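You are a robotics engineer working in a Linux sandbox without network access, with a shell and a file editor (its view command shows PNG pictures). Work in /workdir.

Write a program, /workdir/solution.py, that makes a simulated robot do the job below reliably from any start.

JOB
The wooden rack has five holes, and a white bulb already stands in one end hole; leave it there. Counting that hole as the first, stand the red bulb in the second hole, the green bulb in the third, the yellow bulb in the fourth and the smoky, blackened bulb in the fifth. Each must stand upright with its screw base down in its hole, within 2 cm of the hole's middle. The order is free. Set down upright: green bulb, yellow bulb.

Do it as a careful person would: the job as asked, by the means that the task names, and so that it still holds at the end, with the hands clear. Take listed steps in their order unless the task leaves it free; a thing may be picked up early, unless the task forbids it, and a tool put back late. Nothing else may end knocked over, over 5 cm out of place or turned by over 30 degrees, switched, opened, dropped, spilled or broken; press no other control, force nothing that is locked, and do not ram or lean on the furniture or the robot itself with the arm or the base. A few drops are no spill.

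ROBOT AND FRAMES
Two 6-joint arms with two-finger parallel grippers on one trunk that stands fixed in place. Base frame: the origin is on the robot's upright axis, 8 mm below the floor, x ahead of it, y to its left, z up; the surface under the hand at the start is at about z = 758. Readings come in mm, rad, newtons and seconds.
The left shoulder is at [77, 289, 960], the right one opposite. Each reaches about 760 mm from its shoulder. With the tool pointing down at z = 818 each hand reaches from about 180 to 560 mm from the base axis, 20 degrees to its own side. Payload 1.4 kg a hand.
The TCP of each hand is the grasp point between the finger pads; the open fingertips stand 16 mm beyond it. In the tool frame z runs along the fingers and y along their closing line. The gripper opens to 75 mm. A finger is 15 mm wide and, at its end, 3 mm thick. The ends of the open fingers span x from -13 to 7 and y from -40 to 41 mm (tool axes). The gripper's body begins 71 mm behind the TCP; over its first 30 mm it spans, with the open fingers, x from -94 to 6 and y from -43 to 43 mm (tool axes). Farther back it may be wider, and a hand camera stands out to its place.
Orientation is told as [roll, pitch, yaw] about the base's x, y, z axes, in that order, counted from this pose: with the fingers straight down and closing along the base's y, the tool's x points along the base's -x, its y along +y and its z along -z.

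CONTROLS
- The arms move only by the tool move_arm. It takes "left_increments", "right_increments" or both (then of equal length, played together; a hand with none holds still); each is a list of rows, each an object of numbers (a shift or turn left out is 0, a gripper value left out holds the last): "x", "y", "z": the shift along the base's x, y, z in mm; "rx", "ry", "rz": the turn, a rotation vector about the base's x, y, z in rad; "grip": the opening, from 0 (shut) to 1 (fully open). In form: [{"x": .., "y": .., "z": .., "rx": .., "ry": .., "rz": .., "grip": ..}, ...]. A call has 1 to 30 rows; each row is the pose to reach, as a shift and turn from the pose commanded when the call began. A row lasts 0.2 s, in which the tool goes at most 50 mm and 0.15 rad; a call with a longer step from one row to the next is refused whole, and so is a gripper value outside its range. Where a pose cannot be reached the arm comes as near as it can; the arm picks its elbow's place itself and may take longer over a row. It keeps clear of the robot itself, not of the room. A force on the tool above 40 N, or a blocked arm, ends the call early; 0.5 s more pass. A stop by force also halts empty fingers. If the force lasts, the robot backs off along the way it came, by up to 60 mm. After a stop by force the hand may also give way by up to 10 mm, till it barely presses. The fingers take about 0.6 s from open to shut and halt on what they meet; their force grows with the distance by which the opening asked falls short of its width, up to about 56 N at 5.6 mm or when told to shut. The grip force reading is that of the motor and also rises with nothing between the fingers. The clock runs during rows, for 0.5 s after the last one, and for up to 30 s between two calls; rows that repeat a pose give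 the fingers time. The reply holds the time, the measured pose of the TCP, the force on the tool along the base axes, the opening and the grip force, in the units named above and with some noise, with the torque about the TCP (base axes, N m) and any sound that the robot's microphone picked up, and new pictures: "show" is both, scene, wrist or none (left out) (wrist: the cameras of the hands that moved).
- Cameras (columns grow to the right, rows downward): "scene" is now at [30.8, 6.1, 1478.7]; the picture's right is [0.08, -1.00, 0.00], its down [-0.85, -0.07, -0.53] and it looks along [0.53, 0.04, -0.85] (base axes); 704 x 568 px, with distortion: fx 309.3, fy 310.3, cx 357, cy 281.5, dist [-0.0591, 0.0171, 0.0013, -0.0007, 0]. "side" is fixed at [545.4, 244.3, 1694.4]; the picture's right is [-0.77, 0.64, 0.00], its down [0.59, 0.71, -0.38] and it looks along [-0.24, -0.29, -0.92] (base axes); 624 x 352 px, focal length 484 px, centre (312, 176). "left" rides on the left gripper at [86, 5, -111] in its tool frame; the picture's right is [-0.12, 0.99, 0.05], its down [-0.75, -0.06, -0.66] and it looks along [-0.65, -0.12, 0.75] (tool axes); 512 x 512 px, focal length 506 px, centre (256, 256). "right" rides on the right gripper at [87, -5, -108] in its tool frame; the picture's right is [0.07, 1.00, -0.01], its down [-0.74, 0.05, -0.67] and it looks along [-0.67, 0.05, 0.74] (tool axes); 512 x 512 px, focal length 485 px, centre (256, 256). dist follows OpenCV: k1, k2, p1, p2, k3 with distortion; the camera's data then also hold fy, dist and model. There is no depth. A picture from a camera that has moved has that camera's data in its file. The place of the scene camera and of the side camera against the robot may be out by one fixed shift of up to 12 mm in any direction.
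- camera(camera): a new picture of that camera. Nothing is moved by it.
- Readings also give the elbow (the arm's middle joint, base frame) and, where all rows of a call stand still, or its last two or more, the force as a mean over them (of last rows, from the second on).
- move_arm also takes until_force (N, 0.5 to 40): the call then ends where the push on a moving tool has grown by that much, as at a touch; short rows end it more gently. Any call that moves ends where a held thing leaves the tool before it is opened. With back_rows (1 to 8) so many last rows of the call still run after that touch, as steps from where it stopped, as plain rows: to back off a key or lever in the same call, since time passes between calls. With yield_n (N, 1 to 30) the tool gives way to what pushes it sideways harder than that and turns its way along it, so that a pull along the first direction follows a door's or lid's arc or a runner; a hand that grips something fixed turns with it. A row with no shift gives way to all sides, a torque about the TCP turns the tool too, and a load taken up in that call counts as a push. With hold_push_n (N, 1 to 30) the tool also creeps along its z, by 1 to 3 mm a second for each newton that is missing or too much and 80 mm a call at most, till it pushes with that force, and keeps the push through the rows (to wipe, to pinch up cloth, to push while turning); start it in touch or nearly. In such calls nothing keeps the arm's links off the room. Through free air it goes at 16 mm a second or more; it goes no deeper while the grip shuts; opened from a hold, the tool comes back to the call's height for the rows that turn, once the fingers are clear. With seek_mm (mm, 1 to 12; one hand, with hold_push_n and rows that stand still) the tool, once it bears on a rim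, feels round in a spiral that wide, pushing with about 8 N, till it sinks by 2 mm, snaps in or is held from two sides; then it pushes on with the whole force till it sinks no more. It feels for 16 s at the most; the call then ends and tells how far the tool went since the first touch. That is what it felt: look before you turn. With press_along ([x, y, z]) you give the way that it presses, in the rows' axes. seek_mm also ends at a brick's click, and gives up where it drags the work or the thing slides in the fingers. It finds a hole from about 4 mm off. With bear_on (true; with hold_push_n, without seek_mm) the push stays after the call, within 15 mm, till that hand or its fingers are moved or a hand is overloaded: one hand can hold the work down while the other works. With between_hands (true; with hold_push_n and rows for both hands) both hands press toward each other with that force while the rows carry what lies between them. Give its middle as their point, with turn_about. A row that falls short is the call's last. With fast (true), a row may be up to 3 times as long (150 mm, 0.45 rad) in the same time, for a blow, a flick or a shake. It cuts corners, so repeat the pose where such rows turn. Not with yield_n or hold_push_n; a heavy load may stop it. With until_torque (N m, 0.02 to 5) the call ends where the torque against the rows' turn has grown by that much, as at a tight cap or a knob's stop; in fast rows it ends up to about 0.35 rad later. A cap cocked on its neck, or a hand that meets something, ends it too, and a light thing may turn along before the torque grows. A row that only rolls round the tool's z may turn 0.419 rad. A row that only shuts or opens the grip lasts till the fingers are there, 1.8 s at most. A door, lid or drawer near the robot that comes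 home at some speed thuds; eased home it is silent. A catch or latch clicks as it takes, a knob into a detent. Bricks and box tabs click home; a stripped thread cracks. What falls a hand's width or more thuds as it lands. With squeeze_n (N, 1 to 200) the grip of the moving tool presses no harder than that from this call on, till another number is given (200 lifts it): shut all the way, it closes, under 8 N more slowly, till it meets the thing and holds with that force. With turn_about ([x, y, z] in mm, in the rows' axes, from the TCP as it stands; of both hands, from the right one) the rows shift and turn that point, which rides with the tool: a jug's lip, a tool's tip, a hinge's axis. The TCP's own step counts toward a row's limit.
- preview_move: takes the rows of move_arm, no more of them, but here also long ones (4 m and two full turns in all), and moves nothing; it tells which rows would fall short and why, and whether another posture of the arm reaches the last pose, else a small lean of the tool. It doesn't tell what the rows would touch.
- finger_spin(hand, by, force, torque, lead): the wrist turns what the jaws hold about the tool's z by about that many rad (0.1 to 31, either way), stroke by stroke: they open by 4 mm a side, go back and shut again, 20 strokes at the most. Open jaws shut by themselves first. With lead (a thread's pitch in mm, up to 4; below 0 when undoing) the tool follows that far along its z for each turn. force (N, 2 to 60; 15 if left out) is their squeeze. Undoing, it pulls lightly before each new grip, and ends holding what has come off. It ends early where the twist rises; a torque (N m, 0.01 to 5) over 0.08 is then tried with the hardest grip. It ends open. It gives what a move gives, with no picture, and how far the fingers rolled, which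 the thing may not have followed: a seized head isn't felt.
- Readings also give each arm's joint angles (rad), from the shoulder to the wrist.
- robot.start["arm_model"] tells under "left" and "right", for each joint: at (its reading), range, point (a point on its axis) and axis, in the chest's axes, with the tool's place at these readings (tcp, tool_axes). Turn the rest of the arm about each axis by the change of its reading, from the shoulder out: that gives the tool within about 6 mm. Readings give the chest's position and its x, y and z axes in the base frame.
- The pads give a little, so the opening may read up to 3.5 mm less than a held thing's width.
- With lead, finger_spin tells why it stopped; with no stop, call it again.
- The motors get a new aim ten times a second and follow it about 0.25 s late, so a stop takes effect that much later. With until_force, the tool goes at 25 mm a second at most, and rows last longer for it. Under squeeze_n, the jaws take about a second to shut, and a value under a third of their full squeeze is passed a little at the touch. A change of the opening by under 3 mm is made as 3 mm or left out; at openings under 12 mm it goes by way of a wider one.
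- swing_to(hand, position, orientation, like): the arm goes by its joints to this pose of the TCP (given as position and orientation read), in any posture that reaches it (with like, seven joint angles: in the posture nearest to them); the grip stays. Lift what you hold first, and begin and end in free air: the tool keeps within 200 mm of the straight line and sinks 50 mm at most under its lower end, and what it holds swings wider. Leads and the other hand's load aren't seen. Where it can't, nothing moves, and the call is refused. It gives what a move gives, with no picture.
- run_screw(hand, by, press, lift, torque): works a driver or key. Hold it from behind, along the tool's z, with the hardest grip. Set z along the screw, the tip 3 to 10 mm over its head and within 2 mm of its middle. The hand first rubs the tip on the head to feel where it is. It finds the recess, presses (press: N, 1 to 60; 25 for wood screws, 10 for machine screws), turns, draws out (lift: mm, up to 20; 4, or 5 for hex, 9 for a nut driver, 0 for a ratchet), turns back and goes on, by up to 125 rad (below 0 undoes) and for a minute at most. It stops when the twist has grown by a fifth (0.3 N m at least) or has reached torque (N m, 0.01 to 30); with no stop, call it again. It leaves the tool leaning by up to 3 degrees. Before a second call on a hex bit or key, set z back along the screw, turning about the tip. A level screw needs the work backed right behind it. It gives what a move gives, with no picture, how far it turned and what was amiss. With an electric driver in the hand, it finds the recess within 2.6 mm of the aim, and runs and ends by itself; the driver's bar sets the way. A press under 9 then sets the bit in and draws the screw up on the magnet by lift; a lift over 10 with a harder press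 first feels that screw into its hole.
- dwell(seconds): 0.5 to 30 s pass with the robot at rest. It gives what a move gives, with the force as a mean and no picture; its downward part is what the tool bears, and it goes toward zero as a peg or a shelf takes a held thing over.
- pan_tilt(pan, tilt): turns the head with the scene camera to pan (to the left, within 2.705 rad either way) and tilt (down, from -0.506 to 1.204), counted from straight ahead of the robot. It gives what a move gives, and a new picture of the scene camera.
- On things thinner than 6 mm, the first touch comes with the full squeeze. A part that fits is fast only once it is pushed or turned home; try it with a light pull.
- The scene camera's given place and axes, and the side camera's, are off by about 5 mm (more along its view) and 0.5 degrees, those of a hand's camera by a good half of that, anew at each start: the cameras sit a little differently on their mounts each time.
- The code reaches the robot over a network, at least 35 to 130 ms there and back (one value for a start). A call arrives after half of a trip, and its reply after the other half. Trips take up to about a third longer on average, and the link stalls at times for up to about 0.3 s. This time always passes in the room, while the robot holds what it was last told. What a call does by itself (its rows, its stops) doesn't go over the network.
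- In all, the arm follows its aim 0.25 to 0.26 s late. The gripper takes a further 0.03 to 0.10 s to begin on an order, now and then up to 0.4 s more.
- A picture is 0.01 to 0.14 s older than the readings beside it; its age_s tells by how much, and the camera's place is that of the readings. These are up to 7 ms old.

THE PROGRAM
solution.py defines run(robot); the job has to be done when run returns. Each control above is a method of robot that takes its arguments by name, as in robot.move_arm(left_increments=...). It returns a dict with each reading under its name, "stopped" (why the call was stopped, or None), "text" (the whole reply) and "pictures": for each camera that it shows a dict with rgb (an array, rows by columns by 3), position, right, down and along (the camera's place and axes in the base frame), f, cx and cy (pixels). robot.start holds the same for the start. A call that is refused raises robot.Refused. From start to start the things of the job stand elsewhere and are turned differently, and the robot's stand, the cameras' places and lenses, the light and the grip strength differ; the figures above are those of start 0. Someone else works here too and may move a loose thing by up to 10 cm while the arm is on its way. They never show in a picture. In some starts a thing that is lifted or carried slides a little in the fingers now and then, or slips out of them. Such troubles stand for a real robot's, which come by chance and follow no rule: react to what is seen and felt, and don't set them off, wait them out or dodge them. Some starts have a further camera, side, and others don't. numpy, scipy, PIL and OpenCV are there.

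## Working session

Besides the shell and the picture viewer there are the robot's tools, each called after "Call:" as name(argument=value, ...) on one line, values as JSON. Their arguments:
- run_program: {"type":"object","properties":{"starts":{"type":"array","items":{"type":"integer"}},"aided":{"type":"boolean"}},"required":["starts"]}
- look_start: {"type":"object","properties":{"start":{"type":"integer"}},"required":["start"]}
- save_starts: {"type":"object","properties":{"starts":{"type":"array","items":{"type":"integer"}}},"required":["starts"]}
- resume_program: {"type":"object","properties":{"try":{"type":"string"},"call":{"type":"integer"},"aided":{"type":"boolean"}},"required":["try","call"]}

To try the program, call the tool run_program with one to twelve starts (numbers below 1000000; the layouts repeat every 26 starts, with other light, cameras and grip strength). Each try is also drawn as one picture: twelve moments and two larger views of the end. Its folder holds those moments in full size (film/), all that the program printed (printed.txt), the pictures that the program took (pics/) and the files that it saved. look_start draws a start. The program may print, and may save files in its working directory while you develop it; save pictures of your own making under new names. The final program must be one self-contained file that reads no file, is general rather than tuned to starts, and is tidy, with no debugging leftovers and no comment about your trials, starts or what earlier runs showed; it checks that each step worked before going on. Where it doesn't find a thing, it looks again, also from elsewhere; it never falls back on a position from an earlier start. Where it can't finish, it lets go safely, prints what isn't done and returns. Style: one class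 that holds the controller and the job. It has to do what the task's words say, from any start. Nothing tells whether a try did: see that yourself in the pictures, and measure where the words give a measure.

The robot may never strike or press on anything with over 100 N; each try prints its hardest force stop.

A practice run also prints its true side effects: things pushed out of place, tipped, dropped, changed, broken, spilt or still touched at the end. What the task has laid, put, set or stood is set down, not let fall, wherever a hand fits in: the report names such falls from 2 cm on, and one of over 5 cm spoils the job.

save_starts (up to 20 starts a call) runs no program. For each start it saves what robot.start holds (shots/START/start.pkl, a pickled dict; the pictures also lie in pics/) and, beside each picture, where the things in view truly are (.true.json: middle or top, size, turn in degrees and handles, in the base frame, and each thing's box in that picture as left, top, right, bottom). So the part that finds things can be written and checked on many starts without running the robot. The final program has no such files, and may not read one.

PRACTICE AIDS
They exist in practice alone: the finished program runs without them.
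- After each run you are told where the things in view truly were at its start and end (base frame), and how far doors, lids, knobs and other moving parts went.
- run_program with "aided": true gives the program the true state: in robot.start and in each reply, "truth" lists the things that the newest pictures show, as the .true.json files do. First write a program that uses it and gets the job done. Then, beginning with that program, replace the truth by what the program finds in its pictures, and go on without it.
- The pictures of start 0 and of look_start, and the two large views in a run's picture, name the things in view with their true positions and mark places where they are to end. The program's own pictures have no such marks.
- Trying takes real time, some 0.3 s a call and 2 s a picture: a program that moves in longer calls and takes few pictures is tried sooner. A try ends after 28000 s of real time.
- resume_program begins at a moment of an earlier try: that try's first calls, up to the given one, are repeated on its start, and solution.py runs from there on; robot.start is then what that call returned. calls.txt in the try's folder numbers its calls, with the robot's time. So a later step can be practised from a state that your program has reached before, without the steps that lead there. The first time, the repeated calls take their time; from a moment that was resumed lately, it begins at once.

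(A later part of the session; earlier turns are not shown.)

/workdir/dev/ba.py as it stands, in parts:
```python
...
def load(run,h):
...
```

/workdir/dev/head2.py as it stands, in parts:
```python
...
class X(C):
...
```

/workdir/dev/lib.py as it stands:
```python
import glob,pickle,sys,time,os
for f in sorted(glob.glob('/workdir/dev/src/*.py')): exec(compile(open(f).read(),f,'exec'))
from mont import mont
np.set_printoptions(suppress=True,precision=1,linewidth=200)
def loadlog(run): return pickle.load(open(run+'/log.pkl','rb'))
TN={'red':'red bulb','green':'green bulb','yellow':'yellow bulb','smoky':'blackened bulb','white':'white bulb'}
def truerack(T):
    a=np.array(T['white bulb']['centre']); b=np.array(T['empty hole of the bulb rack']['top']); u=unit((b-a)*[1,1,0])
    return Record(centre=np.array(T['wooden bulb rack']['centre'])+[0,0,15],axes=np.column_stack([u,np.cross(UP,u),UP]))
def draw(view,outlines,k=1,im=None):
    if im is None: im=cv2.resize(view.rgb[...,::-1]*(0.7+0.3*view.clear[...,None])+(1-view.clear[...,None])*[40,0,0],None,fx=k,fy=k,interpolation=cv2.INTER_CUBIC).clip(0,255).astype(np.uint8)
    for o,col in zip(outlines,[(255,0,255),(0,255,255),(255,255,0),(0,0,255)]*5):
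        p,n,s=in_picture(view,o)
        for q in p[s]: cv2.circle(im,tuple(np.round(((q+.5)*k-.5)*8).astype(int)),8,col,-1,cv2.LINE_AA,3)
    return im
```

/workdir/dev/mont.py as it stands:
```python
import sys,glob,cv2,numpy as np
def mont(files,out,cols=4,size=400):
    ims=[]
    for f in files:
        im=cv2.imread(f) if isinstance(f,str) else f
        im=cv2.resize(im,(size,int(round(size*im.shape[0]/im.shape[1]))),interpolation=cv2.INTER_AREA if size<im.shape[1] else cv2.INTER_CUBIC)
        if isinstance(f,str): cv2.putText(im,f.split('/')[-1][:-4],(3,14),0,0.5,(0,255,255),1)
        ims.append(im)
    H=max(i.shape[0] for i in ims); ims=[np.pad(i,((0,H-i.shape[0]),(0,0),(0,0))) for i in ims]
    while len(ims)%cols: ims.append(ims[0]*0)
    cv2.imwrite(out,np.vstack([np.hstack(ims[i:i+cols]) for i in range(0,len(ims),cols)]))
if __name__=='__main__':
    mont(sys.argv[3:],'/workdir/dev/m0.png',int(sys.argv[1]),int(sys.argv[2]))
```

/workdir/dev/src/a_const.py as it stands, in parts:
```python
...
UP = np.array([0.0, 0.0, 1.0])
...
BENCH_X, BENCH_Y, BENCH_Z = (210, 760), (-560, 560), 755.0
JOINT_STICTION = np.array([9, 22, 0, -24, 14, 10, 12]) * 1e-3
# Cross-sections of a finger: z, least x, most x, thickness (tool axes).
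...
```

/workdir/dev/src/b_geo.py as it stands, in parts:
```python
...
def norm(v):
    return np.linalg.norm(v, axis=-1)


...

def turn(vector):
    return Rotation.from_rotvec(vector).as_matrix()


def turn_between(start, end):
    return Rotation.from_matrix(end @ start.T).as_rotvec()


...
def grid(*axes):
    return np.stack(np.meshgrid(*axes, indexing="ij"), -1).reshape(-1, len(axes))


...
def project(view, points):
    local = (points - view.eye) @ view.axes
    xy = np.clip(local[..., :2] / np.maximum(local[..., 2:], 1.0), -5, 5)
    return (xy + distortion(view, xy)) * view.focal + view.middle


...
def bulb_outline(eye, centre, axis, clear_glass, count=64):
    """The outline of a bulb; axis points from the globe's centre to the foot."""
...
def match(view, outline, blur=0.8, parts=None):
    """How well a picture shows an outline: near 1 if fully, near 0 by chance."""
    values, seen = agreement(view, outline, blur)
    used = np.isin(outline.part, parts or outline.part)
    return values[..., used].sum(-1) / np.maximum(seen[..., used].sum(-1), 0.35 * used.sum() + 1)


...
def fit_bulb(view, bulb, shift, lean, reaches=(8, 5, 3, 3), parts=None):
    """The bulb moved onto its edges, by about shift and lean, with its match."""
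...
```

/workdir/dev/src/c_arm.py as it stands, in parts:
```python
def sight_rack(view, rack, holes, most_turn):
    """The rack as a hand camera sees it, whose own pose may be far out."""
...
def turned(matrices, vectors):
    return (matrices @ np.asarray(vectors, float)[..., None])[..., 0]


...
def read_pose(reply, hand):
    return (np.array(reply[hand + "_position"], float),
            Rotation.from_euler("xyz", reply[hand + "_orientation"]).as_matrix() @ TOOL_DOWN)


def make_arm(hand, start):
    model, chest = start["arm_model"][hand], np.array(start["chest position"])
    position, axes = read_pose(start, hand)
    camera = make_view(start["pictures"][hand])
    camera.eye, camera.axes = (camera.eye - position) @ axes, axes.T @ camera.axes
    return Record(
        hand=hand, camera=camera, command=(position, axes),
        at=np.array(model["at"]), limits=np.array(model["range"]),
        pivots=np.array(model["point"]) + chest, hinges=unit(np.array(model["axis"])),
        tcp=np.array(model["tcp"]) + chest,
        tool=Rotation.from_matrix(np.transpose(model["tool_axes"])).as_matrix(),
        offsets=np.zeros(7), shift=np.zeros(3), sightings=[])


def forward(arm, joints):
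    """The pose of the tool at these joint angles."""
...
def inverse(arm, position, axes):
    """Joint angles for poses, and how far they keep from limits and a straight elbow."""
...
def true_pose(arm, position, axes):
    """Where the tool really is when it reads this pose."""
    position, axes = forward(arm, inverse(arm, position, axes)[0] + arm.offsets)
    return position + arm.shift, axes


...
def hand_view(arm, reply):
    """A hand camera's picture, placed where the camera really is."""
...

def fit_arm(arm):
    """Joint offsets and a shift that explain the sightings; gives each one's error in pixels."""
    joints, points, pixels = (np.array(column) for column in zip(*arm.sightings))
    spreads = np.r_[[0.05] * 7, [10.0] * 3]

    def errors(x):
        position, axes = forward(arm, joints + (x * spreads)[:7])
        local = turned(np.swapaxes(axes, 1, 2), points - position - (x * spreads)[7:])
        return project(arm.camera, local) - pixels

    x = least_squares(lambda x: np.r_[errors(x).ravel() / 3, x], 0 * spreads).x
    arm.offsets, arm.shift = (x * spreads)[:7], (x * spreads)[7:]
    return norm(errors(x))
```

View /workdir/dev/m0.png

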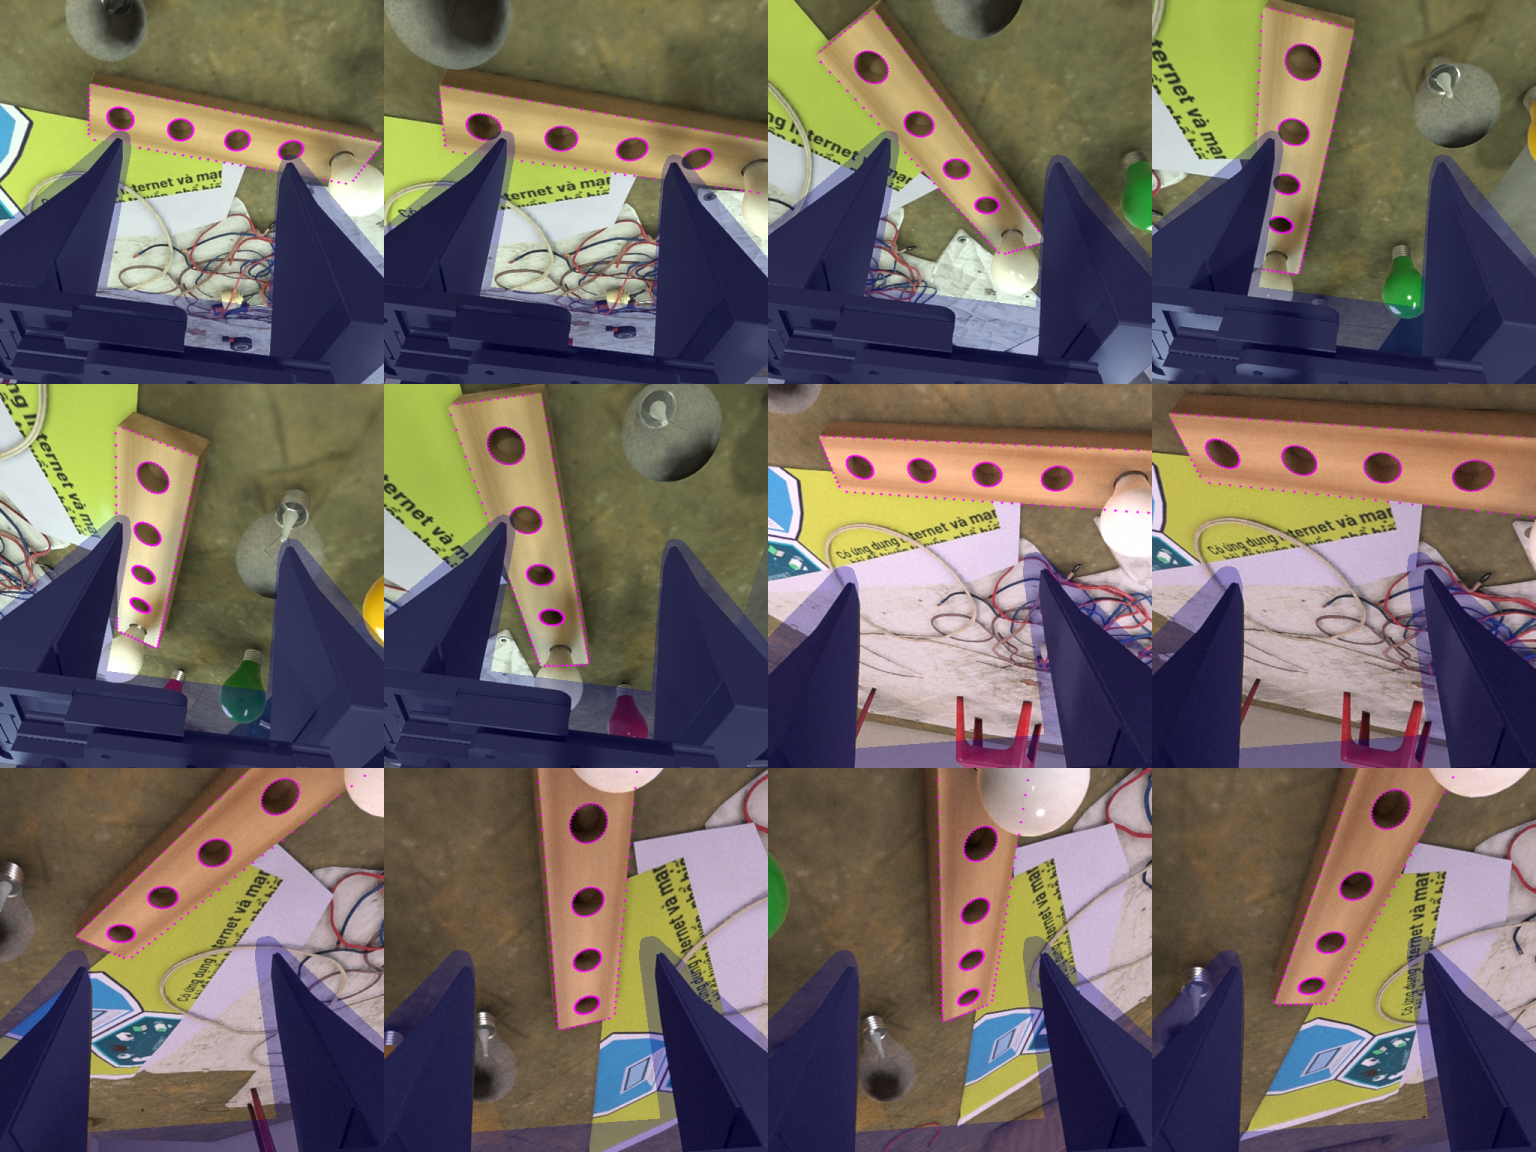

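```bash
cd /workdir && cat > dev/t_cal2.py <<'EOF'
from lib import *
if not os.path.exists('dev/obs.pkl'):
  cal=pickle.load(open('dev/cal.pkl','rb')); D={}
  for run in sorted(glob.glob('runs/007_*')):
    log=loadlog(run); r=[x[2] for x in log if x[0]=='pan_tilt'][0]; T={t['name']:t for t in r['truth']}; tr=truerack(T)
    for h in ('right','left'):
        arm=make_arm(h,log[0][2]); R=[x[2] for x in log[1:] if h in x[2].get('pictures',{})]
        arm.offsets,arm.shift,rack,_=cal[run,h]; obs=[]
        for x in R[:6]:
            w=hand_view(arm,x); f=sight_rack(w,rack,[1,2,3,4],0.15); p,A=true_pose(arm,*read_pose(x,h))
            obs.append((inverse(arm,*read_pose(x,h))[0],(f.centre-p)@A,A.T@f.axes))
        arm.camera=None; D[run,h]=(arm,obs,rack,tr)
  pickle.dump(D,open('dev/obs.pkl','wb'))
D=pickle.load(open('dev/obs.pkl','rb'))
def lever(arm,q):
    # d(height of hand)/dq as a stand-in for gravity torque
    def hz(q):
        p,A=forward(arm,q); return (p+A@np.array([-30,0,-100.]))[...,2]
    return (hz(q[:,None]+1e-3*np.eye(7))-hz(q)[:,None])/1e-3
def fit(arm,obs,rack,sh,flex,back,mount,use,mean=0):
    q,c,A=(np.array(k) for k in zip(*obs)); L=lever(arm,q); sp=np.r_[[.05]*7,[sh]*3,flex*np.array([0,1/400,0,1/250,1/60,1/60,1/14]),[back]*7,[mount*2.5]*3,[mount*.005]*3]
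    def err(x):
        y=x*sp; p,R=forward(arm,q+y[:7]-(y[10:17]+mean)*L-y[17:24]*np.tanh(L/[1,1,1,1,5,5,1])); p=p+y[7:10]+R@y[24:27]; R=R@turn(y[27:30])
        return np.c_[p+turned(R,c+34*A[:,:,0])-rack.centre-34*rack.axes[:,0],np.degrees(Rotation.from_matrix(R@A@rack.axes.T).as_rotvec())]
    x=least_squares(lambda x:np.r_[(err(x)[use]/[2,2,2,.5,.6,.4]).ravel(),x],0*sp).x
    return x*sp,err(x)
for name,k in dict(plain=(10,0,0,0),mount=(10,0,0,1),flex=(10,.03,0,0),back=(10,0,.01,0),all=(10,.03,.01,1),noshift=(0,.03,.01,1)).items():
    E=[];X=[];LO=[]
    for key,(arm,obs,rack,tr) in D.items():
        y,e=fit(arm,obs,tr,*k,list(range(6))); E.append(e); X.append(y)
        LO.append(fit(arm,obs,tr,*k,[0,1,3,4])[1][[2,5]])
    E=np.concatenate(E); X=np.array(X); LO=np.concatenate(LO)
    print(name,'rms',np.sqrt((E**2).mean(0)),'held out',np.sqrt((LO**2).mean(0)),'shift',X[:,7:10].mean(0),X[:,7:10].std(0))
    if k[1]: print('   flex',(X[:,10:17]*[0,400,0,250,60,60,14]*1e3).mean(0),(X[:,10:17]*[0,400,0,250,60,60,14]*1e3).std(0))
    if k[2]: print('   back',(X[:,17:24]*1e3).mean(0),(X[:,17:24]*1e3).std(0))
    print('   off',np.degrees(X[:,:7]).mean(0),np.degrees(X[:,:7]).std(0))
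EOF
python dev/t_cal2.py
```

```text
Traceback (most recent call last):
  File "/workdir/dev/t_cal2.py", line 30, in <module>
    y,e=fit(arm,obs,tr,*k,list(range(6))); E.append(e); X.append(y)
        ~~~^^^^^^^^^^^^^^^^^^^^^^^^^^^^^^
  File "/workdir/dev/t_cal2.py", line 21, in fit
    q,c,A=(np.array(k) for k in zip(*obs)); L=lever(arm,q); sp=np.r_[[.05]*7,[sh]*3,flex*np.array([0,1/400,0,1/250,1/60,1/60,1/14]),[back]*7,[mount*2.5]*3,[mount*.005]*3]
                                              ~~~~~^^^^^^^
  File "/workdir/dev/t_cal2.py", line 19, in lever
    return (hz(q[:,None]+1e-3*np.eye(7))-hz(q)[:,None])/1e-3
            ~~^^^^^^^^^^^^^^^^^^^^^^^^^^
  File "/workdir/dev/t_cal2.py", line 18, in hz
    p,A=forward(arm,q); return (p+A@np.array([-30,0,-100.]))[...,2]
        ~~~~~~~^^^^^^^
  File "/workdir/dev/src/c_arm.py", line 58, in forward
    rotation = turn((joints[..., i, None] - arm.at[i]) * arm.hinges[i])
  File "/workdir/dev/src/b_geo.py", line 14, in turn
    return Rotation.from_rotvec(vector).as_matrix()
           ~~~~~~~~~~~~~~~~~~~~^^^^^^^^
  File "scipy/spatial/transform/_rotation.pyx", line 1280, in scipy.spatial.transform._rotation.Rotation.from_rotvec
ValueError: Expected `rot_vec` to have shape (3,) or (N, 3), got (6, 7, 3)
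```

```bash
cd /workdir && python - <<'EOF'
import re
s=open('dev/src/b_geo.py').read()
s=s.replace('''def turn(vector):
    return Rotation.from_rotvec(vector).as_matrix()''','''def turn(vectors):
    """Rotation matrices for any array of rotation vectors."""
    matrices = Rotation.from_rotvec(np.reshape(vectors, (-1, 3))).as_matrix()
    return matrices.reshape(np.shape(vectors) + (3,))''')
open('dev/src/b_geo.py','w').write(s)
EOF
python dev/t_cal2.py
```

```text
plain rms [2.  1.9 1.1 0.2 0.7 0.2] held out [1.9 1.9 1.2 0.3 0.8 0.2] shift [ 1.3  0.4 -4.2] [9.4 4.3 4.1]
   off [ 0.1 -0.4 -0.   0.1  0.7  0.3 -0.1] [0.7 0.6 0.  1.1 3.9 1.3 2.3]
mount rms [1.4 1.  0.9 0.2 0.6 0.2] held out [1.4 1.7 1.1 0.3 0.8 0.2] shift [ 0.1  0.7 -3.2] [9.3 2.8 3.7]
   off [ 0.1 -0.3 -0.   0.1  0.5  0.1 -0.1] [0.6 0.7 0.  1.  3.9 1.3 2.1]
flex rms [1.6 1.4 1.  0.2 0.7 0.2] held out [1.9 1.6 1.  0.2 1.  0.2] shift [ 1.4 -0.2 -3.9] [9.4 3.4 3.2]
   flex [ 0.   2.5  0.   1.1 -1.3  4.5 -3.3] [ 0.  15.2  0.   5.1 14.8 20.3  3.8]
   off [ 0.1 -0.6  0.   0.1  0.7  0.3 -0. ] [0.6 1.1 0.  0.7 3.6 1.3 2.3]
back rms [1.9 1.4 1.1 0.2 0.7 0.2] held out [2.2 1.8 1.1 0.2 0.9 0.3] shift [ 1.1 -0.2 -3.9] [9.3 3.4 4.4]
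   back [-0.  -0.2 -0.   0.   0.5  0.7 -0.2] [0.  0.5 0.  0.7 2.6 3.7 1. ]
   off [ 0.1 -0.3  0.   0.   0.6  0.3 -0. ] [0.6 0.7 0.  1.1 3.7 1.3 2.2]
all rms [1.1 0.9 0.9 0.2 0.6 0.1] held out [1.3 1.6 1.1 0.3 0.9 0.2] shift [ 0.1  0.7 -2.9] [9.2 2.6 2.5]
   flex [ 0.  -0.1  0.   2.9 -2.2 -0.1 -6.6] [ 0.  10.7  0.   4.2 11.5  5.5  4.1]
   back [-0.  -0.2  0.   0.   0.4 -1.6  0.6] [0.  0.7 0.  0.3 2.4 2.3 1.1]
   off [ 0.  -0.3  0.   0.   0.5  0.  -0.1] [0.6 0.9 0.  0.5 3.5 1.3 2.1]
noshift rms [1.1 1.  1.3 0.2 0.6 0.1] held out [1.3 1.7 1.7 0.3 0.8 0.2] shift [0. 0. 0.] [0. 0. 0.]
   flex [ 0.  -2.7  0.   5.8 -6.5 -0.  -6.6] [ 0.  20.7  0.   7.4 15.5  5.2  4.2]
   back [-0.  -0.1 -0.   0.3  0.1 -1.6  0.6] [0.  2.2 0.  1.8 2.6 2.3 1.1]
   off [-0.1 -0.2  0.   0.5  0.2  0.  -0.2] [1.  3.1 0.  2.6 3.8 1.4 2.3]
```

```bash
cd /workdir && python - <<'EOF'
s=open('dev/src/c_arm.py').read()
i=s.index('def fit_arm')
s=s[:i]+'''def fit_arm(arm, rack, sightings):
    """Set the joint offsets and the shift that explain how the hand saw the rack.

    A sighting holds the joints' readings and the rack's centre and axes in the
    tool's frame. Returns how far each sighting stays off, in mm.
    """
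    joints, centres, frames = (np.array(column) for column in zip(*sightings))
    spreads = np.r_[JOINT_ERROR, 12, 12, 12]

    def errors(x):
        arm.offsets, arm.shift = np.split(x * spreads, [-3])
        position, axes = forward(arm, joints + arm.offsets)
        return np.hstack([position + arm.shift + turned(axes, centres) - rack.centre,
                          200 * turn_between(rack.axes, axes @ frames)])

    return norm(errors(least_squares(lambda x: np.r_[errors(x).ravel() / 2, x], 0 * spreads).x))
'''
s=s.replace("shift=np.zeros(3), sightings=[])","shift=np.zeros(3))")
open('dev/src/c_arm.py','w').write(s)
s=open('dev/src/a_const.py').read()
s=s.replace("JOINT_STICTION =","JOINT_ERROR = np.radians([1.2, 1.5, 0, 1.8, 4, 2.5, 3])\nJOINT_STICTION =")
open('dev/src/a_const.py','w').write(s)
EOF
cat > dev/t_bulb.py <<'EOF'
from lib import *
D=pickle.load(open('dev/obs.pkl','rb')); ims=[]
for run in sorted(glob.glob('runs/007_*')):
    log=loadlog(run); r=[x[2] for x in log if x[0]=='pan_tilt'][0]
    for h,names in (('right',['yellow','smoky','smoky']),('left',['green','red'])):
        arm=make_arm(h,log[0][2]); R=[x[2] for x in log[1:] if h in x[2].get('pictures',{})]
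        _,obs,rack,tr=D[run,h]; e=fit_arm(arm,tr,[obs[i] for i in (0,2,4,5)]); o=[]
        for n,x in zip(names,R[6:]):
            T={t['name']:t for t in x['truth']}; c=np.array(T[TN[n]]['centre'])+[0,0,22.5]
            w=hand_view(arm,x)
            sp=c+grid(np.arange(-30,30,1.5),np.arange(-30,30,1.5),[0]); m=match(w,bulb_outline(w.eye,sp,-UP,n=='smoky'),1.5)
            b=fit_bulb(w,Record(name=n,centre=sp[m.argmax()],axis=-UP),5,0.03)
            o+=[n[0],b.centre-c,'%.1f %.2f'%(np.degrees(np.arccos(-b.axis[2])),b.match)]
            if n=='smoky' or run[-2:] in('11','27','28'):
                u=np.clip(project(w,b.centre+10*b.axis).astype(int),110,401)*2; ims.append(draw(w,[bulb_outline(w.eye,b.centre,b.axis,n=='smoky')],2)[u[1]-220:u[1]+220,u[0]-220:u[0]+220])
        print(run[-2:],h,e,*o)
mont(ims,'dev/m0.png',5,320)
EOF
python dev/t_bulb.py
```

```text
11 right [4.6 1.2 6.9 7.1] y [-9.9 -4.4  4.9] 0.7 0.88 s [-10.7  -3.9   4.3] 1.4 0.74 s [-9.4 -4.2  2.4] 2.0 0.80
11 left [3.3 1.2 2.6 1.7] g [0.5 0.2 0. ] 0.9 0.83 r [-0.2  1.4  0.5] 0.8 0.89
27 right [4.3 2.  5.4 1.1] y [-1.5 -2.1  3.3] 1.3 0.91 s [-0.6 -4.9  1.7] 1.4 0.73 s [-1.  -1.3  2. ] 1.2 0.71
27 left [2.8 0.9 3.5 2.3] g [-0.3  1.2 -1.4] 0.3 0.78 r [-0.9  5.  -0.5] 0.8 0.88
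28 right [2.7 2.7 2.9 4.2] y [-1.4  0.5  2.7] 2.1 0.85 s [-3.8 -4.8 -0.6] 1.9 0.66 s [-4.1 -6.1 -2.1] 0.3 0.63
28 left [3.4 1.4 2.2 3.3] g [-1.3  2.5  1. ] 1.2 0.86 r [-1.5  4.5  0. ] 1.2 0.92
29 right [1.8 1.  3.6 2.3] y [-0.3 -1.2  2.7] 1.5 0.84 s [-2.5 -1.6 -0.1] 1.8 0.71 s [-2.5  1.2  1.4] 1.3 0.76
29 left [4.3 2.3 4.2 2.3] g [ 0.4  4.1 -1.2] 0.2 0.87 r [0.4 6.2 0.2] 0.7 0.87
30 right [5.4 1.  5.3 4.2] y [-1.7 -1.2  0.9] 1.6 0.88 s [-3.  -4.7 -1. ] 1.4 0.70 s [-5.8 -0.9  0.5] 1.3 0.69
30 left [3.7 1.  3.3 3.4] g [-0.5 -0.2 -0.2] 0.8 0.85 r [-2.6  1.4 -3.7] 0.2 0.91
31 right [4.  1.8 2.3 3.2] y [-1.3 -0.5  0.3] 1.4 0.89 s [-2.3 -2.1 -1.2] 1.6 0.69 s [-4.1  0.1  0.6] 2.0 0.62
31 left [4.  1.8 2.8 2. ] g [-1.   1.7  2. ] 1.2 0.89 r [-0.7  4.4 -0.2] 0.6 0.87
32 right [3.2 1.8 3.9 2.6] y [-1.5 -1.   1.7] 1.4 0.93 s [-2.5 -3.2  0.6] 1.7 0.77 s [-3.6 -0.   1.1] 1.5 0.79
32 left [6.2 1.8 4.6 3.2] g [-0.9  3.1  2.5] 1.2 0.90 r [-4.3  6.3  0.8] 0.3 0.90
33 right [2.9 0.7 3.  2.7] y [-1.  -1.6 -0.3] 1.6 0.90 s [-0.4 -2.  -0.9] 1.5 0.69 s [0.2 1.2 0.5] 1.4 0.67
33 left [2.9 1.6 2.1 3.6] g [-1.5 -1.5 -0.6] 1.4 0.88 r [-1.1  3.  -2. ] 0.6 0.88
```

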